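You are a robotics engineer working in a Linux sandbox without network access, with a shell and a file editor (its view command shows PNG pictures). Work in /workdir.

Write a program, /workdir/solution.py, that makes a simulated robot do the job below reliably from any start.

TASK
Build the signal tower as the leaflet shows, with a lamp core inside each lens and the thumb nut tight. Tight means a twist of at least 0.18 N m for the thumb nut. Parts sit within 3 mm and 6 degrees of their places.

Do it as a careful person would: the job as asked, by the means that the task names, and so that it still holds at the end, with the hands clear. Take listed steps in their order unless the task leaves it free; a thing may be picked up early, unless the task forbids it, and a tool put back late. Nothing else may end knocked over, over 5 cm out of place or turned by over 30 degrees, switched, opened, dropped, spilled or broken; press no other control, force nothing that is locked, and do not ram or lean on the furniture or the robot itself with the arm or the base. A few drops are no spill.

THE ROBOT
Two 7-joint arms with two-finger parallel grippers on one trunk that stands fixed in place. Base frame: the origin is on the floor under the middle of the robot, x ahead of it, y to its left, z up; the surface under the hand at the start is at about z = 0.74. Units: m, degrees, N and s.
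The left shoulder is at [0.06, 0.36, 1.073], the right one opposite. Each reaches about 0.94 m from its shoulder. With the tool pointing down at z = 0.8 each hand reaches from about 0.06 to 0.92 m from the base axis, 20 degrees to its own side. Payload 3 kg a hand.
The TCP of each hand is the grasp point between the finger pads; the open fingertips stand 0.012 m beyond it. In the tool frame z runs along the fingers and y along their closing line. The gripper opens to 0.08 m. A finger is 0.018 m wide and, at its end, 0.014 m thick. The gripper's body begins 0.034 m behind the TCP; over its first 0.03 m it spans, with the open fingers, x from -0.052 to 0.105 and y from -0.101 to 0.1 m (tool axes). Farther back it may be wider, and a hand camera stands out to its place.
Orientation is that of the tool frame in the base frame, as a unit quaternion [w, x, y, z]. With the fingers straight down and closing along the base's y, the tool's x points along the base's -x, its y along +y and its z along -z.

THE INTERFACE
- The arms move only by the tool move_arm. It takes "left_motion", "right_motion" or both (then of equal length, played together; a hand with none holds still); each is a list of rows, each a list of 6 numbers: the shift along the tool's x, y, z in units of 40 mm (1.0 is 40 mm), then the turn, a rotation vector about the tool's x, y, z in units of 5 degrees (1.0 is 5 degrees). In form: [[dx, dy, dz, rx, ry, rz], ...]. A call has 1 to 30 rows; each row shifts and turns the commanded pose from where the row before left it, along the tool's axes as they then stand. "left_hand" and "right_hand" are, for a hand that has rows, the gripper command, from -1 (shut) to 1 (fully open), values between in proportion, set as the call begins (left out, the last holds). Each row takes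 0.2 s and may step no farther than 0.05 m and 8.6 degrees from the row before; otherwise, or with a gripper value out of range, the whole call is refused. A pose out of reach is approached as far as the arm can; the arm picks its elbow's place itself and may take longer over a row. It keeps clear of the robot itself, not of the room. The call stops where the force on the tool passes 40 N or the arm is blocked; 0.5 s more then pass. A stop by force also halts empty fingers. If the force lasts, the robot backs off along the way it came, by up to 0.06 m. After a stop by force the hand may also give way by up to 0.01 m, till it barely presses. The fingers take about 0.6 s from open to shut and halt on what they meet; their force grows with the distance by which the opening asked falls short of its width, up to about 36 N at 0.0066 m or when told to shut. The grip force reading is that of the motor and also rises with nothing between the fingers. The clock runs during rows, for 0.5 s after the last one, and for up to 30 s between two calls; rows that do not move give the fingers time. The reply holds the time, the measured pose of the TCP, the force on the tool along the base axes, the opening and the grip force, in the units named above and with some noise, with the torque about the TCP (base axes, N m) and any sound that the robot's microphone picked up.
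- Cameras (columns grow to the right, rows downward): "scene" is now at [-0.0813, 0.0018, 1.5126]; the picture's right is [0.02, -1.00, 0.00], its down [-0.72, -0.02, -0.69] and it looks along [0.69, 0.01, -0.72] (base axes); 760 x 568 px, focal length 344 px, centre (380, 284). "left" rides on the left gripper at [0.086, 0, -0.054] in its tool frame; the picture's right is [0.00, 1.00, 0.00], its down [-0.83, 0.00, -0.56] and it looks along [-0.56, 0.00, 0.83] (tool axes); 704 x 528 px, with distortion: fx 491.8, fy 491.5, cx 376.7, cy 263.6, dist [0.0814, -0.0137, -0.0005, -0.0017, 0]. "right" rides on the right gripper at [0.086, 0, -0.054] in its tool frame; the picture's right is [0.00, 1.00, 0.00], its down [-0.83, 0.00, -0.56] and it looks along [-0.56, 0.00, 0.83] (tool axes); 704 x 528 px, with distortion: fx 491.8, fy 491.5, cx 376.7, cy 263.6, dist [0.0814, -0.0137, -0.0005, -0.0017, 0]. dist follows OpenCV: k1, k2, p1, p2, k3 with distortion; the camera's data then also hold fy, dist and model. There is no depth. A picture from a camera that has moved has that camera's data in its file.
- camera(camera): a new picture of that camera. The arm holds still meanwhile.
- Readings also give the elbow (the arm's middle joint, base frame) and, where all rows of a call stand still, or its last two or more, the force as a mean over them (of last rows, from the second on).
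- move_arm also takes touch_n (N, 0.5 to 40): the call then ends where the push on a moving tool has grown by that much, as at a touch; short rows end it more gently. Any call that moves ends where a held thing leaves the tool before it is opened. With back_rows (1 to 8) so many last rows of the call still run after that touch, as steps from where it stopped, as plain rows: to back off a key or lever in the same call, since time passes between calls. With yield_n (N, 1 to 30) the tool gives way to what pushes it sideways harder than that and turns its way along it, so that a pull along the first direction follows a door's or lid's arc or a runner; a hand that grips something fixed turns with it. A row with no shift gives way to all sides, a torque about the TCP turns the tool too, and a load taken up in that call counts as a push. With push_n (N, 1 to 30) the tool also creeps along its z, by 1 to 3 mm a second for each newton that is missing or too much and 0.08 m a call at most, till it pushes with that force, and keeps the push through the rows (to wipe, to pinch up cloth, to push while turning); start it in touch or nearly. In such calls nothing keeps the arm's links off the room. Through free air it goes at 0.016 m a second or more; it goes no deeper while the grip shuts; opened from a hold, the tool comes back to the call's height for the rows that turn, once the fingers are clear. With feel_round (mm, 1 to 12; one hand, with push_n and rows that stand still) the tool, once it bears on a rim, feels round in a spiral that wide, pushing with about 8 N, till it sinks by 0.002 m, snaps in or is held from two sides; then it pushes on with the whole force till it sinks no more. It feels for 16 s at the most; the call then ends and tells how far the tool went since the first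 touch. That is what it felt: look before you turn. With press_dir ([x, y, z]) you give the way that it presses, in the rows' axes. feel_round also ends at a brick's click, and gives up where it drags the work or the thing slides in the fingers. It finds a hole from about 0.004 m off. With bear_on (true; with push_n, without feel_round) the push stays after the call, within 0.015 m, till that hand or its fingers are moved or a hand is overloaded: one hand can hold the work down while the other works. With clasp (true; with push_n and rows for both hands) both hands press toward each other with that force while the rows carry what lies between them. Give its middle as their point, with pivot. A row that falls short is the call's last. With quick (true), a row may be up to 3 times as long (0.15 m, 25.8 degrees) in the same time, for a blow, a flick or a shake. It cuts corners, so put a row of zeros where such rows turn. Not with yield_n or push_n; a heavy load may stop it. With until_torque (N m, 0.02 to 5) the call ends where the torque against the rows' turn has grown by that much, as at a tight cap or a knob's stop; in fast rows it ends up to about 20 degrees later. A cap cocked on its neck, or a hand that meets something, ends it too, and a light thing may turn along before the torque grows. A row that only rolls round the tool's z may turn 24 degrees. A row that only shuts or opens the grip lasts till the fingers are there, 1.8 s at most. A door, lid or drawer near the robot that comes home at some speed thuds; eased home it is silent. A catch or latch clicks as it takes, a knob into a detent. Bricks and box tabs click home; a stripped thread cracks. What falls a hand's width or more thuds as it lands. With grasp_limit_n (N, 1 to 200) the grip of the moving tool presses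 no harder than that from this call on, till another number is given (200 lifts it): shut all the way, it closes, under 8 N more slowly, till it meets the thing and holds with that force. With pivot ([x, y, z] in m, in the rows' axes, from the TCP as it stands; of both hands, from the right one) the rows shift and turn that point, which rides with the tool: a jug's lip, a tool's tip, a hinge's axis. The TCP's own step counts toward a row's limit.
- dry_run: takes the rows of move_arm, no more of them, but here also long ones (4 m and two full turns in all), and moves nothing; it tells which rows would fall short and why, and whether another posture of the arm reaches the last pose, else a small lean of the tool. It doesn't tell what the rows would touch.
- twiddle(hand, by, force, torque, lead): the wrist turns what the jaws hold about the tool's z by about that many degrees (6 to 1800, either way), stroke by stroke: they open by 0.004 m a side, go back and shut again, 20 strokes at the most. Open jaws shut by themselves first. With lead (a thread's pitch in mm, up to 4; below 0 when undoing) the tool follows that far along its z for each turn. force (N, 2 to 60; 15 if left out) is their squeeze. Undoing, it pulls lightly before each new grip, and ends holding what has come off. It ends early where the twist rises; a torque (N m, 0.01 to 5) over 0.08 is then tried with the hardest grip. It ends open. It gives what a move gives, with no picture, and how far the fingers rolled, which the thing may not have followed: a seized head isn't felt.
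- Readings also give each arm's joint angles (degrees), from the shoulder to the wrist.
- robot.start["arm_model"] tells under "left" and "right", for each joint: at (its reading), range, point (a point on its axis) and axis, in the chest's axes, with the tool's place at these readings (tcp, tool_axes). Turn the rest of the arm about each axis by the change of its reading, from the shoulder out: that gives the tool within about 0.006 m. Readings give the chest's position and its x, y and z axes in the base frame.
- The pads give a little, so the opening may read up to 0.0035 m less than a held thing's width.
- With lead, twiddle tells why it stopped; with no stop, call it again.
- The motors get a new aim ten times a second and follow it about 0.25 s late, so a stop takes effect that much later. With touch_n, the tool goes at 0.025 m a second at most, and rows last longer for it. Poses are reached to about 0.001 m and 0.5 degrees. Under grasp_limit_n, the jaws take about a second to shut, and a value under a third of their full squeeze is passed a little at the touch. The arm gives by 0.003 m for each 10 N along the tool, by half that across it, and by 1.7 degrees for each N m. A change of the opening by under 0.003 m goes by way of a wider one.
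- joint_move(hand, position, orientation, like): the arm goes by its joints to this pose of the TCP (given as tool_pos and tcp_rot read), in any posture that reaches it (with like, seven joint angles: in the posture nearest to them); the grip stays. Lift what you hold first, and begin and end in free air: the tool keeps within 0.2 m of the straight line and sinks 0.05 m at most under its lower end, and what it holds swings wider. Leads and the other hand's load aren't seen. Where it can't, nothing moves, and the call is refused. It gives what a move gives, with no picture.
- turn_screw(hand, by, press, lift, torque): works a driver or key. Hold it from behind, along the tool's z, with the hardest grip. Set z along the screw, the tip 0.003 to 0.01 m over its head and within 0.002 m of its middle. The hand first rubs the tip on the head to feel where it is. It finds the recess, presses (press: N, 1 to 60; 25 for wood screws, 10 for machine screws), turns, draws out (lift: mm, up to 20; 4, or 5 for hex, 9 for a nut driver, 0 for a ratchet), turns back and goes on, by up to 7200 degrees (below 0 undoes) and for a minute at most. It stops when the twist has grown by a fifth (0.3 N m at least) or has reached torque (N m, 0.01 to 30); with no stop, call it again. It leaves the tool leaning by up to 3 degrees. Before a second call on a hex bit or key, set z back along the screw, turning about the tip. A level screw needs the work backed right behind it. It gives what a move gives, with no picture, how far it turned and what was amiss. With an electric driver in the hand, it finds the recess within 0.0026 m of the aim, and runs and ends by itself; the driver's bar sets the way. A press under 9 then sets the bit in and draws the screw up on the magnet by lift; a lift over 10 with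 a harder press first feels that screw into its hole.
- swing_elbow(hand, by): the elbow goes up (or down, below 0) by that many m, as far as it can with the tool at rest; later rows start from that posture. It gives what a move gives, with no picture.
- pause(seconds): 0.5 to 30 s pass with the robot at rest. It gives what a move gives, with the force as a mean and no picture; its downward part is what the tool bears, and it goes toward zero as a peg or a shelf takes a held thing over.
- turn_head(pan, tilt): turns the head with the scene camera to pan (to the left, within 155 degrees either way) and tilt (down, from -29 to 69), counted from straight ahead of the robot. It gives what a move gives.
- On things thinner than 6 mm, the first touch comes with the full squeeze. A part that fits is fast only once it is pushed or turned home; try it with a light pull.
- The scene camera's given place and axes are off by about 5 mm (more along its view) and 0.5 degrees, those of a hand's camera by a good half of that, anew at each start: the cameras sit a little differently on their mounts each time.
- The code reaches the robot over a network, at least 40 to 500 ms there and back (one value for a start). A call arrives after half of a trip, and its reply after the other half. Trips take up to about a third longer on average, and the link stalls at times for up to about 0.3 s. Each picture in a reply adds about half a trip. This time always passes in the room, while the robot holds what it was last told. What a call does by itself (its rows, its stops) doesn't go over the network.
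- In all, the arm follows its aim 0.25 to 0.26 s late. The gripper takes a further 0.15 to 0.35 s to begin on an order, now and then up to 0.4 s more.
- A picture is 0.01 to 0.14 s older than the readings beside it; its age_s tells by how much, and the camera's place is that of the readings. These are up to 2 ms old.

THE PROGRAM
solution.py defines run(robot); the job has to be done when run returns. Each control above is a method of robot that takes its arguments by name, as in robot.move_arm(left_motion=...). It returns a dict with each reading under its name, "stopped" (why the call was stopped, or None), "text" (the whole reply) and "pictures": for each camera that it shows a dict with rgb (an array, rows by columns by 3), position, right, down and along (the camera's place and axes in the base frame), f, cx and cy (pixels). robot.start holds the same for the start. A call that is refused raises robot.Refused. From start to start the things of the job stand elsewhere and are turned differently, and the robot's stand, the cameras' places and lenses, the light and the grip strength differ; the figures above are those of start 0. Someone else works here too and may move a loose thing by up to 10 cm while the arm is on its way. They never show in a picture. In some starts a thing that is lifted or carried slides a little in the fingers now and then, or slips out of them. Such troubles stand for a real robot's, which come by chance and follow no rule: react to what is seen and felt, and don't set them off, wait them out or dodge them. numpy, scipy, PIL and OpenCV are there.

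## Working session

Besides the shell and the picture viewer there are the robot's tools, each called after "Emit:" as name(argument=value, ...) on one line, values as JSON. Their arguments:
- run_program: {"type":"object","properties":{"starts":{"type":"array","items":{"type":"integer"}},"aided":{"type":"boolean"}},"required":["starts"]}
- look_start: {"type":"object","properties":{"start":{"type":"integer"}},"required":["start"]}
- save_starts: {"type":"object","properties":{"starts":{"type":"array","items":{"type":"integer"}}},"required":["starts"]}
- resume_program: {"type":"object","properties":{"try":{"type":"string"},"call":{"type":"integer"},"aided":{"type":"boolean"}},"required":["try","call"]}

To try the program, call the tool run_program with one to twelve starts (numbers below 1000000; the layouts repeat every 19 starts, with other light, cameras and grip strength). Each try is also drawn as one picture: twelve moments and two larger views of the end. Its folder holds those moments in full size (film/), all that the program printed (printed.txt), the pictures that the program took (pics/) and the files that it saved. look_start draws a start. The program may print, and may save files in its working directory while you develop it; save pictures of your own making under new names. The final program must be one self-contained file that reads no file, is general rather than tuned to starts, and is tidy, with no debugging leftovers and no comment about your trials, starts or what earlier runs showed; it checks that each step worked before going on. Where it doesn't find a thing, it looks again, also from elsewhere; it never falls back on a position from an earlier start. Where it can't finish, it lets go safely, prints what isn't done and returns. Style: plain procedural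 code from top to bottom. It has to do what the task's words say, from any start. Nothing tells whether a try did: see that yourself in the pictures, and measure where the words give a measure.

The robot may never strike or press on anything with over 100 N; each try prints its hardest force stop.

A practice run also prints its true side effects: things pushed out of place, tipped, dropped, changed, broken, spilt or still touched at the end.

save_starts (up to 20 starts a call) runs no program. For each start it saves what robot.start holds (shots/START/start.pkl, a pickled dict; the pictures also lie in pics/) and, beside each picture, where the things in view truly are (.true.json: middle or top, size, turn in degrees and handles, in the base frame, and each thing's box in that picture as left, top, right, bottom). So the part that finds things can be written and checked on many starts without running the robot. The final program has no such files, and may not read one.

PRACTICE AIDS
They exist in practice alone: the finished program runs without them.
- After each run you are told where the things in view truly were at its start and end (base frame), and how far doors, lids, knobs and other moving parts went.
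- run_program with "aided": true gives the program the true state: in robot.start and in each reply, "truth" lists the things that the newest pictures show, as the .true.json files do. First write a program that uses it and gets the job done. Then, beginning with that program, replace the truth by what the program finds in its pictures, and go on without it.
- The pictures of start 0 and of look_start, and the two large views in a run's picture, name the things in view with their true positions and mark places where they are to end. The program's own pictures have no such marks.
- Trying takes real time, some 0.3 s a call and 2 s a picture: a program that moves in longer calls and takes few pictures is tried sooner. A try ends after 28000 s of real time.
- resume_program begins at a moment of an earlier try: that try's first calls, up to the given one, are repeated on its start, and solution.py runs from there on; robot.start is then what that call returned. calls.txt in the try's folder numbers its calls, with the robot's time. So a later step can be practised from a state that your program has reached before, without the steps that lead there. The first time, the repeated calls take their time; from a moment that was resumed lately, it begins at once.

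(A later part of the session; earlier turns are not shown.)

```bash
cd /workdir; cat src/10_head.py src/20_vision.py
```

```text
"""Builds the signal tower: threads the parts on the rod in the leaflet's order and tightens the nut.

All parts are round, so each is found and measured by fitting its drawn outline to the edges in
the hand cameras' pictures. Lengths are in metres and angles in degrees, unless marked otherwise.
"""
import cv2
import numpy as np
from scipy.ndimage import binary_erosion, distance_transform_edt, gaussian_filter1d, label, maximum_filter
from scipy.spatial.transform import Rotation

MM = 0.001
UP = np.array([0.0, 0.0, 1.0])
HANDS = ("left", "right")

# The hand camera on its mount, in the tool frame (columns: right, down, along).
CAMERA_AT = np.array([0.0862, 0.0, -0.0542])
CAMERA_AXES = np.array([[0.0, -0.82693, -0.56231], [1.0, 0.0, 0.0], [0.0, -0.56231, 0.82693]])
TABLE_BLUE = np.array([103.0, 125.0, 146.0])

# Shapes in mm, as circles (radius, height over the underside): those that make the outline, those
# that show on top, and those whose near half shows. The face is a flat ring (inner, outer, height).
LENS = {"outline": [(24.9, 0), (24.9, 30)], "marks": [(22.2, 30)], "creases": [], "face": (22, 25, 30)}
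SHAPES = {
    "lamp core": {"colour": "white", "outline": [(11, 0), (11, 22.7)], "marks": [(3.55, 22.2)],
                  "creases": [(11, 22.5)], "face": (5, 10, 23)},
    "green lens": {"colour": "green", **LENS},
    "orange lens": {"colour": "amber", **LENS},
    "red lens": {"colour": "red", **LENS},
    "divider disc": {"colour": "black", "outline": [(25.5, 3.3), (25.5, 10.8), (19.8, 14)], "marks": [(4.6, 14)],
                     "creases": [(21.3, 11.3)], "face": (6, 24, 12)},
    "buzzer": {"colour": "grey", "outline": [(25, 3), (25, 24.1), (24.5, 24.6)], "marks": [(3.6, 24.6)],
               "creases": [(25, 24.1)], "face": (6, 24, 25)},
    "top cover": {"colour": "black", "outline": [(25, 0), (25, 9), (11, 14)], "marks": [(3.6, 14)],
                  "creases": [(25, 9)], "face": (6, 24, 10)},
    "thumb nut": {"colour": "amber", "outline": [(9, 0), (12.6, 4.7), (12.6, 15.8)], "marks": [(4.1, 15.8)],
                  "creases": [(12.6, 15.7)], "face": (5, 12, 16)},
    "base": {"colour": "black", "outline": [(44.85, 0), (44.85, 5), (43.9, 6), (25, 35.5)], "marks": [],
             "creases": [], "face": (8, 43, 7)},
}
ROD = [(2.9, 40), (2.9, 188.8), (2.2, 189.8)]
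THREAD = [(2.9, 172), (2.9, 188.8), (2.2, 189.8)]

ROD_TOP = 0.190
TABLE_Z = 0.74

# The leaflet's steps: the part, and the height of its underside over the table when it is home.
STEPS = [("lamp core", 0.038), ("green lens", 0.035), ("divider disc", 0.0618),
         ("lamp core", 0.0758), ("orange lens", 0.0728), ("divider disc", 0.0997),
         ("lamp core", 0.1137), ("red lens", 0.1107), ("buzzer", 0.1376),
         ("top cover", 0.1624), ("thumb nut", 0.1763)]

# With the tool leaning this far, the rod passes in front of the hand, so a lens is taken to its seat.
LENS_LEAN = 62
GRIP_FORCE = 20.0
NUT_TORQUE = 0.26


class Trouble(Exception):
    """A step could not be done."""


# ---------------------------------------------------------------- pictures

def turn(axis, degrees):
    return Rotation.from_euler(axis, degrees, degrees=True).as_matrix()


def upright(place):
    return np.array(place, float), np.eye(3)


def size_of(name):
    """A part's width and height."""
    return np.max(SHAPES[name]["outline"], axis=0) * [2 * MM, MM]


def colour_masks(rgb):
    """One mask for each colour of the job, from a picture that is balanced on the table."""
    hsv = cv2.cvtColor(cv2.GaussianBlur(rgb, (0, 0), 0.8), cv2.COLOR_RGB2HSV)
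    hue, sat, val = hsv[..., 0], hsv[..., 1], hsv[..., 2]
    blue = (hue > 185) & (hue < 240)
    masks = {"table": blue & (sat > 0.17) & (sat < 0.55) & (val > 62),
             "green": (hue > 90) & (hue < 175) & (sat > 0.35),
             "amber": (hue > 16) & (hue < 62) & (sat > 0.38),
             "red": ((hue > 325) | (hue < 14)) & (sat > 0.35),
             "white": (sat < 0.17) & (val > 135),
             "grey": (sat < 0.15) & (val > 80) & (val < 175),
             "black": ((sat < 0.17) & (val < 105)) | ((sat < 0.4) & (val < 55))}
    return {name: mask.astype(np.float32) for name, mask in masks.items()}


def remount(view, mount):
    """The view as it is with the camera shifted and turned on its mount."""
    at, axes = view["given"]
    return {**view, "at": at + axes @ mount[:3], "axes": axes @ Rotation.from_rotvec(mount[3:]).as_matrix()}


def make_view(picture, mount):
    rgb = picture["rgb"].astype(np.float32)
    blue = (rgb[..., 2] > 1.15 * rgb[..., 0]) & (rgb[..., 2] > 1.04 * rgb[..., 1]) & (rgb[..., 2] > 60)
    if blue.mean() > 0.03:
        rgb *= (TABLE_BLUE / np.median(rgb[blue], axis=0)).astype(np.float32)
    at = np.array(picture["position"], float)
    axes = Rotation.from_matrix(np.array([picture["right"], picture["down"], picture["along"]]).T).as_matrix()
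    tool_axes = axes @ CAMERA_AXES.T
    view = {"rgb": rgb, "masks": colour_masks(rgb), "given": (at, axes),
            "tool": (at - tool_axes @ CAMERA_AT, tool_axes),
            "focal": np.array([picture["f"], picture.get("fy", picture["f"])]),
            "centre": np.array([picture["cx"], picture["cy"]]), "dist": picture.get("dist", np.zeros(5))}
    return remount(view, mount)


def project(view, points):
    local = (points - view["at"]) @ view["axes"]
    depth = np.maximum(local[..., 2], 1e-3)
    x, y = np.clip(local[..., 0] / depth, -1.5, 1.5), np.clip(local[..., 1] / depth, -1.5, 1.5)
    k1, k2, p1, p2, k3 = view["dist"]
    r2 = x * x + y * y
    gain = 1 + r2 * (k1 + r2 * (k2 + r2 * k3))
    bent = np.stack([x * gain + 2 * p1 * x * y + p2 * (r2 + 2 * x * x),
                     y * gain + p1 * (r2 + 2 * y * y) + 2 * p2 * x * y], axis=-1)
    return bent * view["focal"] + view["centre"]


def sample(image, pixels):
    """The image at a 2-d array of pixel places; zero outside."""
    pixels = pixels.astype(np.float32)
    return cv2.remap(image, pixels[..., 0], pixels[..., 1], cv2.INTER_LINEAR)


def in_picture(view, pixels, margin=4):
    size = np.array(view["rgb"].shape[1::-1])
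    return np.all((pixels > margin) & (pixels < size - 1 - margin), axis=-1)


# ---------------------------------------------------------------- fitting shapes to edges

def circle(radius, height, count):
    angle = np.arange(count) * 2 * np.pi / count
    return np.stack([radius * np.cos(angle), radius * np.sin(angle), np.full(count, height)], axis=1) * MM


def normals_of(start, end):
    step = end - start
    return np.stack([step[:, 1], -step[:, 0]], axis=1) / np.maximum(np.linalg.norm(step, axis=1), 1e-9)[:, None]


def outline_points(view, circles, pose, count=72):
    """Points of a round body that lie on its outline in the picture, and the outward normals there."""
    points = np.concatenate([circle(radius, height, 96) for radius, height in circles])
    pixels = project(view, pose[0] + points @ pose[1].T)
    hull = cv2.convexHull(pixels.astype(np.float32), clockwise=False, returnPoints=False).ravel()
    after = np.roll(hull, -1)
    ends = np.concatenate([[0], np.cumsum(np.linalg.norm(pixels[after] - pixels[hull], axis=1))])
    where = np.interp((np.arange(count) + 0.5) * ends[-1] / count, ends, np.arange(len(ends)))
    side = np.minimum(where.astype(int), len(hull) - 1)
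    share = (where - side)[:, None]
    first, second = hull[side], after[side]
    return points[first] * (1 - share) + points[second] * share, normals_of(pixels[first], pixels[second])


def covered(view, pixels, circles, pose):
    """Which pixels lie on a round body or close beside it."""
    points, normals = outline_points(view, circles, pose)
    limits = np.sum(project(view, pose[0] + points @ pose[1].T) * normals, axis=1)
    return np.all(pixels @ normals.T < limits + 4, axis=-1)


def mark_points(view, points, pose):
    """The points of a circle, and its normals in the picture."""
    pixels = project(view, pose[0] + points @ pose[1].T)
    return points, normals_of(np.roll(pixels, 1, axis=0), np.roll(pixels, -1, axis=0))


def find_edges(view, pixels, normals, reach, colour=None):
    """The best edge along each normal within reach pixels, and its strength.

    With a colour, edges that have it on the inside and not on the outside are preferred."""
    steps = np.arange(-np.ceil(reach) - 3, np.ceil(reach) + 3.01, 0.5)
    lines = pixels[:, None] + steps[None, :, None] * normals[:, None]
    slope = 2 * np.linalg.norm(gaussian_filter1d(sample(view["rgb"], lines), 1.5, axis=1, order=1), axis=2)
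    merit = np.sqrt(slope) * np.exp(-0.5 * (steps / reach) ** 2) * in_picture(view, lines)
    if colour:
        member = sample(view["masks"][colour], lines)
        merit *= (0.4 + np.roll(member, 5, axis=1)) * (1.4 - np.roll(member, -5, axis=1))
    merit *= (slope >= np.roll(slope, 1, axis=1)) & (slope >= np.roll(slope, -1, axis=1))
    rows, best = np.arange(len(pixels)), merit[:, 6:-6].argmax(axis=1) + 6
    before, peak, after = (slope[rows, best + shift] for shift in (-1, 0, 1))
    offset = steps[best] + np.clip(0.25 * (before - after) / np.minimum(before - 2 * peak + after, -1e-6), -0.5, 0.5)
    return pixels + offset[:, None] * normals, peak * (merit[rows, best] > 0)


def match(view, pose, points, normals, reach, colour=None):
    """Pairs points of a body with edges in the picture."""
    edges, strength = find_edges(view, project(view, pose[0] + points @ pose[1].T), normals, reach, colour)
    return {"points": points, "normals": normals, "edges": edges, "weight": np.clip((strength - 1.5) / 4, 0, 1)}


def misfit(view, pose, pairs):
    pixels = project(view, pose[0] + pairs["points"] @ pose[1].T)
    return np.sum((pixels - pairs["edges"]) * pairs["normals"], axis=1)


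def agreement(view, pose, pairs, within=1.2):
    """The share of the points in the picture that lie on a clear edge."""
    shown = in_picture(view, project(view, pose[0] + pairs["points"] @ pose[1].T))
    good = (np.abs(misfit(view, pose, pairs)) < within) & (pairs["weight"] > 0.3) & shown
    return good.sum() / max(shown.sum(), 0.6 * len(shown))


def solve(errors_at, weights, values, scale):
    """One robust least-squares step for values that are counted in units of their prior spread."""
    errors = errors_at(values)
    slopes = np.stack([(errors_at(values + nudge) - errors) / 0.01 for nudge in np.eye(len(values)) * 0.01], axis=1)
    step = np.zeros(len(values))
    for _ in range(8):
        weighted = slopes.T * (weights / (1 + ((errors + slopes @ step) / scale) ** 2))
        step = -np.linalg.solve(weighted @ slopes + np.eye(len(values)), weighted @ errors + values)
    return values + step


def shifted(pose, change):
    return pose[0] + change[:3], Rotation.from_rotvec(change[3:6]).as_matrix() @ pose[1]


def match_shape(view, shape, pose, reach):
    pairs = [match(view, pose, *outline_points(view, shape["outline"], pose), reach, shape["colour"])]
    for radius, height in shape["marks"]:
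        points = circle(radius, height, 48 if radius > 10 else 20)
        pairs.append(match(view, pose, *mark_points(view, points, pose), min(reach, 5)))
    for radius, height in shape["creases"]:
        points, normals = mark_points(view, circle(radius, height, 60), pose)
        near = np.argsort(points @ pose[1].T @ (pose[0] - view["at"]))[:18]
        pairs.append(match(view, pose, points[near], normals[near], min(reach, 3)))
    for radius, height in shape.get("bore", []):
        points, normals = mark_points(view, circle(radius, height, 60), pose)
        far = np.argsort(points @ pose[1].T @ (view["at"] - pose[0]))[:24]
        pairs.append(match(view, pose, points[far], normals[far], reach))
    return pairs


def fit_shape(views, shape, pose, freedom, reach):
    """Fits a part's pose (middle of its underside, axes) to the views, starting within reach (m).

    Each row of freedom is one way in which the pose may change (shift, turn in radians), as long
    as it is likely to. Returns the pose and a score from 0 to 1 for how well it then agrees."""
    values = np.zeros(len(freedom))
    pixels = reach * views[0]["focal"][0] / np.linalg.norm(pose[0] - views[0]["at"])
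    for window in np.geomspace(max(pixels, 3.0), 1.5, 3 if pixels < 6 else 5):
        now = shifted(pose, values @ freedom)
        found = [(view, pairs) for view in views for pairs in match_shape(view, shape, now, window)]
        weights = np.concatenate([pairs["weight"] for _, pairs in found])

        def errors_at(x):
            trial = shifted(pose, x @ freedom)
            return np.concatenate([misfit(view, trial, pairs) for view, pairs in found])
        values = solve(errors_at, weights, values, max(0.5, window / 4))
    now = shifted(pose, values @ freedom)
    scores = np.mean([[agreement(view, now, pairs) for pairs in match_shape(view, shape, now, 2.5)]
                      for view in views], axis=0)
    return now, float(np.average(scores, weights=[0.65, 0.25, 0.1][:len(scores)]))


def freedom_of(flat, height=0.0, tilt=0.0):
    return np.diag([flat, flat, height, np.radians(tilt), np.radians(tilt), 0.0])[[flat > 0] * 2 + [height > 0]
                                                                                  + [tilt > 0] * 2 + [False]]


# ---------------------------------------------------------------- finding parts on the table

def flat_grid(low, high, step, height):
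    x, y = np.meshgrid(np.arange(low[0], high[0], step), np.arange(low[1], high[1], step), indexing="ij")
    return np.stack([x, y, np.full_like(x, height)], axis=-1)


def ring_kernel(inner, outer):
    steps = np.arange(-np.ceil(outer), np.ceil(outer) + 1)
    distance = np.hypot(*np.meshgrid(steps, steps))
    kernel = np.clip(outer + 0.5 - distance, 0, 1) * np.clip(distance - inner + 0.5, 0, 1)
    return (kernel / kernel.sum()).astype(np.float32)


def colour_contrast(view, name, pose):
    """How much of the part's top has its colour, and how much of the band round its outline has."""
    shape = SHAPES[name]
    inner, outer, height = shape["face"]
    mask = view["masks"][shape["colour"]]
    face = np.concatenate([circle(radius, height, 24) for radius in np.linspace(inner, outer, 4)[1:3]])
    band, _ = outline_points(view, [(radius + 4, level) for radius, level in shape["outline"]], pose)
    return [float(sample(mask, project(view, pose[0] + points @ pose[1].T)[None]).mean()) for points in (face, band)]


def detect(view, name, table_z, low, high):
    """Upright parts of one kind between the corners low and high, as (score, place), best first."""
    shape, step = SHAPES[name], 2.5
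    inner, outer, height = shape["face"]
    grid = flat_grid(np.array(low) - 0.06, np.array(high) + 0.06, step * MM, table_z + height * MM)
    pixels = project(view, grid)
    own, table = sample(view["masks"][shape["colour"]], pixels), sample(view["masks"]["table"], pixels)
    around = ring_kernel((outer + 4) / step, (outer + 12) / step)
    fill = cv2.filter2D(own, -1, ring_kernel(inner / step, outer / step))
    merit = (fill - 0.7 * cv2.filter2D(own, -1, around)) * (cv2.filter2D(table, -1, around) > 0.2)
    inside = np.all((grid[..., :2] >= low) & (grid[..., :2] <= high), axis=-1)
    peaks = np.argwhere((merit == maximum_filter(merit, int(outer / step) + 3)) & (merit > 0.4) & inside)
    found = []
    for row, column in sorted(peaks, key=lambda peak: -merit[tuple(peak)])[:8]:
        start = np.array([*grid[row, column, :2], table_z])
        if colour_contrast(view, name, upright(start))[1] > 0.6:
            continue
        pose, score = fit_shape([view], shape, upright(start), freedom_of(0.01, 0.002), 0.005)
        face, band = colour_contrast(view, name, pose)
        score *= min(1.0, face / 0.8) * min(1.0, 1.3 - band)
        if score > 0.45 and all(np.linalg.norm(pose[0] - place) > 0.012 for _, place in found):
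            found.append((score, pose[0]))
    return sorted(found, key=lambda item: -item[0])
```

```bash
cd /workdir; cat src/30_arm.py src/35_plan.py
```

```text
# ---------------------------------------------------------------- the arm's shape and room to move

def tool_axes(heading, lean):
    """The tool with its camera toward heading; a lean tips the fingers that way and the camera up."""
    return turn("z", heading) @ turn("y", -lean) @ np.diag([1.0, -1.0, -1.0])


def forward(job, hand, joints):
    """The tool's place and axes for these joint angles, and each joint's point and axis."""
    model = job["arm_model"][hand]
    points, axes = np.array(model["point"]) + job["chest"], np.array(model["axis"])
    turns = Rotation.from_rotvec(axes * np.radians(joints - model["at"])[:, None]).as_matrix()
    rotation, shift = np.eye(3), np.zeros(3)
    for index, joint in enumerate(turns):
        pivot = rotation @ points[index] + shift
        axes[index] = rotation @ axes[index]
        rotation = rotation @ joint
        shift = pivot - rotation @ points[index]
        points[index] = pivot
    return rotation @ (model["tcp"] + job["chest"]) + shift, rotation @ np.array(model["tool_axes"]).T, points, axes


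def inverse(job, hand, place, axes, joints):
    """Joint angles near the given ones that reach a pose with the same swing of the elbow, or None."""
    for _ in range(16):
        at, now, points, lines = forward(job, hand, joints)
        error = np.concatenate([place - at, 0.3 * Rotation.from_matrix(axes @ now.T).as_rotvec()])
        if np.linalg.norm(error) < 0.002:
            return joints
        slopes = np.vstack([np.cross(lines, at - points).T, 0.3 * lines.T]) * [1, 1, 0, 1, 1, 1, 1]
        step = np.degrees(slopes.T @ np.linalg.solve(slopes @ slopes.T + 3e-4 * np.eye(6), error))
        joints = joints + step * min(1.0, 25 / np.abs(step).max())
    return None


def shoulder_of(job, hand):
    return job["chest"] + job["arm_model"][hand]["point"][0]


def bearing(job, hand, place):
    offset = place - shoulder_of(job, hand)
    return np.degrees(np.arctan2(offset[1], offset[0]))


def posture(job, hand, place, axes, swing=0):
    """Joint angles for a pose, well inside the joints' ranges and with the wrist bent, or None."""
    if np.linalg.norm(place - 0.23 * axes[:, 2] - shoulder_of(job, hand)) > 0.81:
        return None
    model = job["arm_model"][hand]
    joints = np.array([bearing(job, hand, place) * model["axis"][0][2], 35, 0, 100, 0, 45, 0])
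    _, plain, _, lines = forward(job, hand, joints)
    tip = Rotation.align_vectors([plain[:, 2]], [axes[:, 2]])[0].as_matrix()
    joints[6] = np.degrees(Rotation.from_matrix(tip @ axes @ plain.T).as_rotvec() @ lines[6])
    joints[[0, 2]] += -0.8 * swing, swing
    joints = inverse(job, hand, place, axes, joints)
    if joints is None:
        return None
    low, high = np.array(model["range"]).T
    joints[6] = (joints[6] - (low[6] + high[6]) / 2 + 180) % 360 - 180 + (low[6] + high[6]) / 2
    usable = np.all((joints > low + 14) & (joints < high - 14)) and joints[3] > 38 and joints[5] > 14
    return joints if usable else None


def strain(joints):
    """How awkward a posture is: the arm stretched, the wrist straight or a joint near its end."""
    return (2 * max(0, 60 - joints[3]) + 1.5 * max(0, 45 - joints[5]) + 0.5 * max(0, abs(joints[4]) - 70)
            + max(0, abs(joints[6] + 45) - 120))


def hand_boxes(opening):
    """The gripper in its own frame, in mm and for y >= 0, as boxes (middle, half size): fingertip first."""
    side = opening / MM / 2
    return np.array([[0, side + 7, 1, 9, 7, 11], [0, side + 17, -22, 11, 10, 12], [0, 0, -70, 21, 101, 36],
                     [-38, 0, -65, 14, 17, 20], [90, 0, -65, 18, 15, 17], [55, 0, -82, 30, 8, 15],
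                     [0, 40, -125, 45, 50, 20]])


def hand_clearance(cloud, place, axes, opening):
    """The least distance between the obstacle points and the gripper, up to 0.05 m."""
    local = (cloud - place) @ axes / MM
    local[:, 1] = np.abs(local[:, 1])
    least = 50.0
    for box in hand_boxes(opening):
        excess = np.abs(local - box[:3]) - box[3:]
        excess = excess[excess.max(axis=1) < least]
        distances = np.linalg.norm(np.maximum(excess, 0), axis=1) + np.minimum(excess.max(axis=1), 0)
        least = distances.min(initial=least)
    return least * MM


def bar_distance(points, start, end, radius):
    line = end - start
    share = np.clip((points - start) @ line / (line @ line), 0, 1)
    return np.linalg.norm(points - start - share[:, None] * line, axis=1) - radius


def arm_clearance(job, hand, cloud, joints):
    """The least distance between the obstacle points and the wrist or the forearm, up to 0.05 m."""
    place, axes, points, lines = forward(job, hand, joints)
    wrist, inward = points[4], lines[5] * (-1 if hand == "left" else 1)
    forearm = wrist + 0.22 * lines[4] * np.sign((points[3] - wrist) @ lines[4])
    bars = [(place - 0.15 * axes[:, 2], place - 0.25 * axes[:, 2], 0.048), (wrist, place - 0.207 * axes[:, 2], 0.05),
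            (wrist, wrist + 0.085 * inward, 0.052), (wrist + 0.08 * inward, forearm + 0.02 * inward, 0.047),
            (forearm, points[3], 0.06)]
    return min(bar_distance(cloud, *bar).min(initial=0.05) for bar in bars)


def crowding(room):
    return 300 * max(0.0, 1 - room / 0.025) ** 2


def stance(job, hand, cloud, place, axes):
    """How awkward it is to come straight down to a pose (infinite where the arm can't), and the elbow's swing."""
    best = np.inf, 0
    for swing in 0, 25, -25, 50, -50:
        low = posture(job, hand, place, axes, swing)
        high = None if low is None else posture(job, hand, np.append(place[:2], safe_level(job)), axes, swing)
        if high is None and swing == 0:
            break
        room = 0 if high is None else arm_clearance(job, hand, cloud, low)
        if room > 0.006:
            best = min(best, (max(strain(low), strain(high)) + crowding(room - 0.004) + 0.6 * abs(swing), swing))
        if room > 0.025:
            break
    return best


def body_points(place, width, height):
    """Points on the side and the top of an upright cylinder."""
    radius, levels = width / 2 / MM, np.linspace(0, height, int(height / 0.008) + 2) / MM
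    rings = [circle(radius, level, max(4, int(radius))) for level in levels]
    return place + np.concatenate(rings + [circle(radius / 2, height / MM, 8)])


def obstacles(job, but=None, tower=True):
    """Points on all that the arm must keep off, except one loose part."""
    clouds = [job["surroundings"]]
    if tower and job["tower"] is not None:
        sizes = (0.092, 0.01), (0.052, job["stack"]), (0.006, ROD_TOP)
        clouds += [body_points(job["tower"], *size) for size in sizes]
    clouds += [body_points(part["place"], *size_of(part["name"])) for part in job["loose"] if part is not but]
    return np.concatenate(clouds)


def around(cloud, place, radius):
    return cloud[np.linalg.norm(cloud[:, :2] - place[:2], axis=1) < radius]


# ---------------------------------------------------------------- moving

def command(job, control, **arguments):
    """Calls the robot, keeps its readings and notices when a held part is lost."""
    reply = job["now"] = getattr(job["robot"], control)(**arguments)
    trace(job, control, arguments)  #D
    held = job["held"]
    if held and reply[held["hand"] + "_finger_gap"] < 0.5 * size_of(held["name"])[0]:
        job["held"] = None
        raise Trouble("the %s slipped out of the fingers" % held["name"])
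    return reply


def look(job, hand):
    return make_view(job["robot"].camera(camera=hand)["pictures"][hand], job["mount"][hand])


def tool_pose(job, hand):
    w, x, y, z = job["now"][hand + "_tcp_rot"]
    return np.array(job["now"][hand + "_tool_pos"]), Rotation.from_quat([x, y, z, w]).as_matrix()


def reading_offset(job, hand, view):
    """What to add to a place measured in this view to get it in the terms of the tool's readings."""
    return tool_pose(job, hand)[0] - view["tool"][0]


def rows_between(start, end, step):
    rotation = Rotation.from_matrix(start[1].T @ end[1]).as_rotvec()
    count = int(max(np.linalg.norm(end[0] - start[0]) / step, np.degrees(np.linalg.norm(rotation)) / 8)) + 1
    rows = []
    for index in range(count):
        axes = start[1] @ Rotation.from_rotvec(rotation * index / count).as_matrix()
        shift = axes.T @ (end[0] - start[0]) / count
        rows.append(np.concatenate([shift / 0.04, np.degrees(rotation) / count / 5]).tolist())
    return rows


def follow(job, hand, poses, step=0.04, opening=None, **options):
    """Moves the tool through the poses and lets it come to rest; returns whether nothing stopped it."""
    path = [tool_pose(job, hand)] + list(poses)
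    rows = [row for start, end in zip(path, path[1:]) for row in rows_between(start, end, step)] + [[0.0] * 6]
    if opening is not None:
        options[hand + "_hand"] = float(np.clip(opening / 0.04 - 1, -1, 1))
    for first in range(0, len(rows), 30):
        if command(job, "move_arm", **{hand + "_motion": rows[first:first + 30]}, **options)["stopped"]:
            return False
    return True


def shift_by(job, hand, shift, **options):
    place, axes = tool_pose(job, hand)
    return follow(job, hand, [(place + shift, axes)], **options)


def settle(job, hand, place, axes, within=0.6 * MM, tries=4):
    """Closes in on a pose by the readings; returns the distance that is left."""
    for attempt in range(tries + 1):
        at, now = tool_pose(job, hand)
        left = np.linalg.norm((place - at) * [1, 1, 0.5])
        askew = np.degrees(Rotation.from_matrix(axes @ now.T).magnitude()) > 0.5
        if (left < within and not askew) or attempt == tries:
            trace(job, "settled", {"tries": attempt, "left": (place - at) / MM})  #D
            return left
        if not follow(job, hand, [(at + (place - at) * (1.0 if left > 0.002 else 0.8), axes if askew else now)], 0.02):
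            raise Trouble("the %s hand met something" % hand)


def set_grip(job, hand, opening, force=GRIP_FORCE):
    """Sets the opening (0 grips); returns the opening that the fingers reach."""
    job["held"] = None
    order = {hand + "_motion": [[0.0] * 6], hand + "_hand": float(np.clip(opening / 0.04 - 1, -1, 1))}
    return command(job, "move_arm", grasp_limit_n=force, **order)[hand + "_finger_gap"]


def safe_level(job):
    return job["table"] + ROD_TOP + 0.05


def crossing(job, hand, place, axes, level):
    """Poses at one height from over the tool to over a place, turning as the joints would."""
    at, now = tool_pose(job, hand)
    first = np.array(job["now"][hand + "_joint angles"])
    last = posture(job, hand, np.append(place[:2], level), axes)
    if last is None:
        last = posture(job, hand, place, axes)
    if last is None:
        raise Trouble("a pose is out of reach")
    shares = np.linspace(0, 1, int(np.abs(last - first).max() / 25) + 3)
    poses = [(at, now)] + [forward(job, hand, first + (last - first) * share)[:2] for share in shares[1:-1]]
    return [(np.append(point[:2], level), turned) for point, turned in poses + [(place, axes)]]


def set_elbow(job, hand, cloud, place, axes):
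    """Before going down to a pose, changes the arm's posture if the present one lacks room there."""
    joints = inverse(job, hand, place, axes, np.array(job["now"][hand + "_joint angles"]))
    if joints is not None and arm_clearance(job, hand, cloud, joints) > 0.022 and joints[5] > 20:
        return
    like = posture(job, hand, *tool_pose(job, hand), stance(job, hand, cloud, place, axes)[1])
    if like is not None and np.abs(like - job["now"][hand + "_joint angles"]).max() > 4:
        command(job, "joint_move", hand=hand, position=list(job["now"][hand + "_tool_pos"]),
                orientation=list(job["now"][hand + "_tcp_rot"]), like=like.tolist())


def travel(job, hand, place, axes, opening=None, deeper=0.0, alone=True):
    """Goes up, across above the rod and down to a pose, from which the tool may then go deeper."""
    other = HANDS[hand == "left"]
    if alone and other in job["out"]:
        park(job, other)
    job["out"].add(hand)
    cloud, start = obstacles(job), tool_pose(job, hand)
    for level in max(safe_level(job), min(place[2], start[0][2])) + np.array([0.0, 0.04, 0.09]):
        path = crossing(job, hand, place, axes, level)
        if min(hand_clearance(cloud, *pose, 0.08) for pose in path) > 0.015:
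            break
    rise = [path[0]] * 2 if start[0][2] < level - 0.002 else []
    over = np.append(place[:2], max(level, place[2])), axes
    arrived = follow(job, hand, rise + path[1:-1] + [over], opening=opening)
    if arrived and deeper:
        set_elbow(job, hand, cloud, place - deeper * UP, axes)
    if arrived and place[2] < level - 0.002:
        arrived = follow(job, hand, [over, (place, axes)])
    if not arrived or np.linalg.norm(tool_pose(job, hand)[0] - place) > 0.012:
        raise Trouble("the %s arm did not get to where it should" % hand)


def park(job, hand):
    side = 1 if hand == "left" else -1
    place = np.array([0.46, 0.42 * side + 0.5 * job["tower"][1], job["table"] + 0.34])
    travel(job, hand, place, tool_axes(180, 0), alone=False)
    job["out"].discard(hand)


# ---------------------------------------------------------------- choosing how to hold a part

def opening_for(name):
    return size_of(name)[0] + 0.018


def grip_pose(name, place, heading, lean):
    """The tool's pose that grips an upright part level with its top, or as low as the hand can get."""
    axes, boxes = tool_axes(heading, lean), hand_boxes(0.05)
    depths = boxes[:, 3:] @ np.abs(axes[2]) - boxes[:, :3] @ axes[2]
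    height = max(min(size_of(name)[1], 0.024), (depths[0] + 2.5) * MM, (depths[1:].max() + 4) * MM)
    behind = turn("z", heading)[:, 0] * 0.006 * (lean == LENS_LEAN)
    return place - behind + height * UP, axes


def best_stance(job, hand, name, place, lean, cloud, limit=np.inf):
    """The best heading at which to hold a part at a place, as (cost, heading), if it costs under limit."""
    options, near = [], around(cloud, place, 0.25)
    easiest = bearing(job, hand, place) + (180 if lean <= 20 else 0) + (-45 if hand == "left" else 45) * (lean <= 20)
    for heading in range(0, 360, 10):
        pose = grip_pose(name, place, heading, lean)
        room = hand_clearance(near, *pose, opening_for(name))
        if room > 0.003:
            options.append((crowding(room) + 0.1 * abs((heading - easiest + 180) % 360 - 180), heading, pose))
    best = limit, None
    for cost, heading, pose in sorted(options, key=lambda option: option[0]):
        if cost < best[0]:
            best = min(best, (cost + stance(job, hand, cloud, *pose)[0], heading), key=lambda option: option[0])
    return best if best[1] is not None else (np.inf, None)


def leans_for(name):
    if name.endswith("lens"):
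        return (LENS_LEAN,)
    return (0,) if name == "thumb nut" else (0, 15, -15, 30, 45)


def plan_direct(job, part, name, seat):
    """The best way to take a part to the rod in one go, or None."""
    best, cloud, beside_rod = None, obstacles(job, but=part), obstacles(job, but=part, tower=False)
    goal = job["tower"] + UP * (seat if name.endswith("lens") else max(seat, ROD_TOP - 0.055))
    for lean in leans_for(name):
        for hand in HANDS:
            cost = (abs(lean) * 1.2 * (lean != LENS_LEAN) + 10 * (hand not in job["out"])
                    + 40 * np.linalg.norm(part["place"] - shoulder_of(job, hand)))
            limit = best["cost"] if best else np.inf
            if cost < limit:
                extra, heading = best_stance(job, hand, name, part["place"], lean, cloud, limit - cost)
                cost += extra
            if cost < limit:
                extra, goal_heading = best_stance(job, hand, name, goal, lean, beside_rod, limit - cost)
                cost += extra
            if cost < limit:
                best = {"cost": cost, "part": part, "hand": hand, "lean": lean, "heading": heading,
                        "goal heading": goal_heading}
    return best


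def free_spots(job, cloud):
    """Some roomy spots on the table near the tower, the best first."""
    spots, chosen = job["spots"][::7], []
    room = np.array([np.linalg.norm(around(cloud, spot, 0.15)[:, :2] - spot[:2], axis=1).min(initial=0.15)
                     for spot in spots])
    merit = room - 0.25 * np.linalg.norm(spots - (job["tower"] - [0.08, 0, 0]), axis=1)
    for _ in range(10):
        chosen.append(spots[merit.argmax()])
        merit[np.linalg.norm(spots - chosen[-1], axis=1) < 0.05] = -np.inf
    return chosen


def plan_detour(job, part, name, seat):
    """A way to move a part to a free spot from which it can go to the rod in one go, or None."""
    cloud = obstacles(job, but=part)
    grips = [(*best_stance(job, hand, name, part["place"], lean, cloud), hand, lean)
             for hand in HANDS for lean in (0, 15, -15, 30, 45, LENS_LEAN)]
    grips = sorted((grip for grip in grips if grip[1] is not None), key=lambda grip: grip[0] + 1.2 * abs(grip[3]))
    others = [other for other in job["loose"] if other is not part]
    for spot in free_spots(job, cloud):
        moved = {**part, "place": spot}
        if not grips or plan_direct({**job, "loose": others + [moved]}, moved, name, seat) is None:
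            continue
        for cost, heading, hand, lean in grips:
            extra, goal_heading = best_stance(job, hand, name, spot, lean, cloud)
            if goal_heading is not None:
                return {"cost": cost + extra, "part": part, "hand": hand, "lean": lean, "heading": heading,
                        "goal heading": goal_heading, "spot": spot}
    return None


def plan_for(job, name, seat):
    """The best plan for a loose part of this kind, or None."""
    parts = [part for part in job["loose"] if part["scores"].get(name, 0) > max(part["scores"].values()) - 0.25]
    likely = [part for part in parts if part["name"] == name and part["scores"][name] > 0.72]
    for choice in likely, [part for part in parts if not any(part is other for other in likely)]:
        for planner in plan_direct, plan_detour:
            plans = [plan for plan in (planner(job, part, name, seat) for part in choice) if plan]
            if plans:
                return min(plans, key=lambda plan: plan["cost"])
    return None
```

```bash
cd /workdir; cat src/40_survey.py
```

```text
# ---------------------------------------------------------------- the survey

def overview(job, attempt):
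    """Pictures from high over the table by both hands, from other places at each attempt."""
    middle = 0.1 if job["tower"] is None else job["tower"][1]
    shift = (0.0, 0.07, -0.07)[attempt % 3]
    for hand in job["out"].copy():
        if job["tower"] is not None:
            park(job, hand)
    views = []
    for x, lean in (0.47 - abs(shift) / 2, 0), (0.62, 15):
        for hand, side in zip(HANDS, (1, -1)):
            place = np.array([x, 0.75 * middle + side * (0.23 + shift * (shift > 0)) + shift, job["table"] + 0.37])
            travel(job, hand, place, tool_axes(180, lean), opening=0.08, alone=False)
            views.append((hand, look(job, hand)))
    return views


def cluster(sightings, radius):
    """Groups (name, score, place) by place; each group is (place, list of scores by name)."""
    groups = []
    for name, score, place in sorted(sightings, key=lambda item: -item[1]):
        near = [group for group in groups if np.linalg.norm(group[0][:2] - place[:2]) < radius]
        if not near:
            groups.append((place, {}))
        (near or groups[-1:])[0][1].setdefault(name, []).append(score)
    return groups


def find_base(job):
    """Finds the base; returns the overview that shows it."""
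    for attempt in range(3):
        views = overview(job, attempt)
        sightings = [("base", score, place) for _, view in views
                     for score, place in detect(view, "base", job["table"], (0.4, -0.5), (0.95, 0.6)) if score > 0.7]
        if sightings:
            place = max(cluster(sightings, 0.02), key=lambda group: sum(group[1]["base"]))[0]
            job["tower"] = np.append(place[:2], job["table"])
            return views
    raise Trouble("the base was not found")


def match_tower(view, foot, reach, rod=True, hiding=()):
    """Pairs the base's flange and the rod with edges, except where a body (circles, pose) hides them."""
    pose = upright(foot)
    found = [match(view, pose, *outline_points(view, SHAPES["base"]["outline"], pose, 96), reach, "black")]
    if rod:
        found += [match(view, pose, *outline_points(view, circles, pose, 48), reach) for circles in (ROD, THREAD)]
    for pairs in found:
        for body in hiding:
            pairs["weight"] = pairs["weight"] * ~covered(view, project(view, foot + pairs["points"]), *body)
    return found


def fit_mount(views, foot):
    """The camera's true seat on the hand and the rod's foot, from views of the bare base."""
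    spread = np.array([4, 4, 4, 7, 7, 7, 10, 10, 1.5, 300]) * MM
    values = np.zeros(len(spread))
    for reach, rod in (14, False), (6, False), (2, False), (9, True), (5, True), (3, True), (2, True), (1.5, True):
        change = values * spread
        found = [match_tower(remount(view, change[:6]), foot + change[6:9], reach, rod) for view in views]

        def errors_at(x):
            trial, errors = x * spread, []
            for view, features in zip(views, found):
                view, pose = remount(view, trial[:6]), upright(foot + trial[6:9])
                errors += [misfit(view, pose, pairs) + trial[9] * (pairs is features[0]) for pairs in features]
            return np.concatenate(errors)
        weights = np.concatenate([pairs["weight"] for features in found for pairs in features])
        values = solve(errors_at, weights, values, max(0.5, reach / 4))
    quality = np.average(np.abs(errors_at(values)) < 1.0, weights=weights)
    return (values * spread)[:6], foot + (values * spread)[6:9], quality


def calibration_poses(job, hand):
    """Three poses over the rod that differ as much as the arm's reach allows."""
    place, poses = job["tower"] + UP * (ROD_TOP + 0.025), []
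    facing = bearing(job, hand, place)
    for leans, turns in ((0, 15, 30, 45), (150, 120, 90, 60, 30)), ((30, 45), (70, 50, 30)), ((0, 15, 30, 45), (-90, -60, -30)):
        options = [tool_axes(facing + (angle if hand == "left" else -angle), lean) for lean in leans for angle in turns]
        poses += [(place, axes) for axes in options if stance(job, hand, np.zeros((0, 3)), place, axes)[0] < 40][:1]
    return poses


def calibrate(job, hand, views):
    """Measures where the hand's camera sits and where this hand finds the rod."""
    views = [view for view in views if in_picture(view, project(view, job["tower"]), 40)]
    for pose in calibration_poses(job, hand):
        travel(job, hand, *pose, opening=0.08)
        views.append(look(job, hand))
    job["mount"][hand], job["foot"][hand], quality = fit_mount(views, job["tower"])
    trace(job, "calibrated", {"mount": job["mount"][hand] / MM, "foot": job["foot"][hand] / MM, "quality": quality})  #D
    if quality < 0.6:
        raise Trouble("the rod could not be measured")
    job["tower"] = np.mean(list(job["foot"].values()), axis=0)
    job["table"] = job["tower"][2]


def survey(job, views, names):
    take_stock(job, views, names)
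    map_surroundings(job, views)


def take_stock(job, views, names):
    """Lists the loose parts of these kinds. The two kinds of black disc are told apart from close up."""
    low, high = job["tower"][:2] - [0.3, 0.6], job["tower"][:2] + [0.33, 0.6]
    tower = [(44, 0), (26, job["stack"] / MM)], upright(job["tower"])
    sightings = [(name, score, place) for view in views for name in names
                 for score, place in detect(view, name, job["table"], low, high)
                 if not covered(view, project(view, place + UP * size_of(name)[1]), *tower)]
    job["loose"] = []
    for place, seen in cluster(sightings, 0.015):
        scores = {name: max(values) - 0.08 * (name == "top cover") for name, values in seen.items()}
        name = max(scores, key=scores.get)
        if scores[name] > 0.62 or (scores[name] > 0.5 and len(seen[name]) > 1 and name.endswith("lens")):
            job["loose"].append({"name": name, "place": np.append(place[:2], job["table"]), "scores": scores})
            trace(job, "stock", {"name": name, "place": place, "seen": {k: np.round(v, 2).tolist() for k, v in seen.items()}})  #D


def wide_areas(mask):
    _, labels, stats, _ = cv2.connectedComponentsWithStats(mask.astype(np.uint8))
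    return cv2.erode(mask * (stats[labels, cv2.CC_STAT_AREA] > 6000), np.ones((7, 7)))


def map_surroundings(job, views):
    """Whatever else stands on the table: the room over each spot where no view shows a table's top."""
    step, low = 0.008, job["tower"][:2] - [0.35, 0.7]
    floor = flat_grid(low, low + [0.8, 1.4], step, job["table"])
    blue = [wide_areas(view["masks"]["table"]) for view in views]
    bare = [np.maximum(mask, wide_areas(view["masks"]["amber"])) for view, mask in zip(views, blue)]

    def seen_on(masks, points):
        return np.any([sample(mask, project(view, points)) > 0.9 for view, mask in zip(views, masks)], axis=0)
    table = seen_on(blue, floor)
    shown = np.any([in_picture(view, project(view, floor)) for view in views], axis=0)
    known = np.linalg.norm(floor[..., :2] - job["tower"][:2], axis=-1) < 0.075
    for part in job["loose"]:
        known |= np.linalg.norm(floor[..., :2] - part["place"][:2], axis=-1) < size_of(part["name"])[0] / 2 + 0.02
    behind_edge = floor[..., 0] > np.percentile(floor[table][:, 0], 1) + 0.015
    taken = ~seen_on(bare, floor) & shown & behind_edge & ~known
    depth = floor[..., 0] - np.maximum.accumulate(np.where(taken, 0.0, floor[..., 0]), axis=0)
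    bulky = taken & (maximum_filter(distance_transform_edt(taken), 7) * step > 0.02)

    # Thin things lie flat, and the bulky thing nearest to the base is the leaflet, which leans back.
    away = np.where(bulky, np.linalg.norm(floor - job["tower"], axis=-1), np.inf)
    nearest = np.unravel_index(away.argmin(), away.shape)
    things = label(bulky & (floor[..., 0] < floor[nearest][0] + 0.06))[0]
    leaflet = np.any(things == things[nearest], axis=0)
    slope = np.where(bulky, np.where(leaflet, 0.004, 0.1) + 2.2 * depth, 0.016)
    levels = np.arange(step, 0.3, step)
    solid = np.stack([taken & (level <= slope) & ~seen_on(bare, floor + UP * (level - step)) for level in levels], -1)
    solid = np.logical_and.accumulate(solid, axis=-1)
    row, column, level = np.nonzero(solid & ~binary_erosion(solid, border_value=1))
    job["surroundings"] = floor[row, column] + UP * levels[level][:, None]
    job["spots"] = floor[binary_erosion((table | known) & behind_edge, iterations=6)]
```

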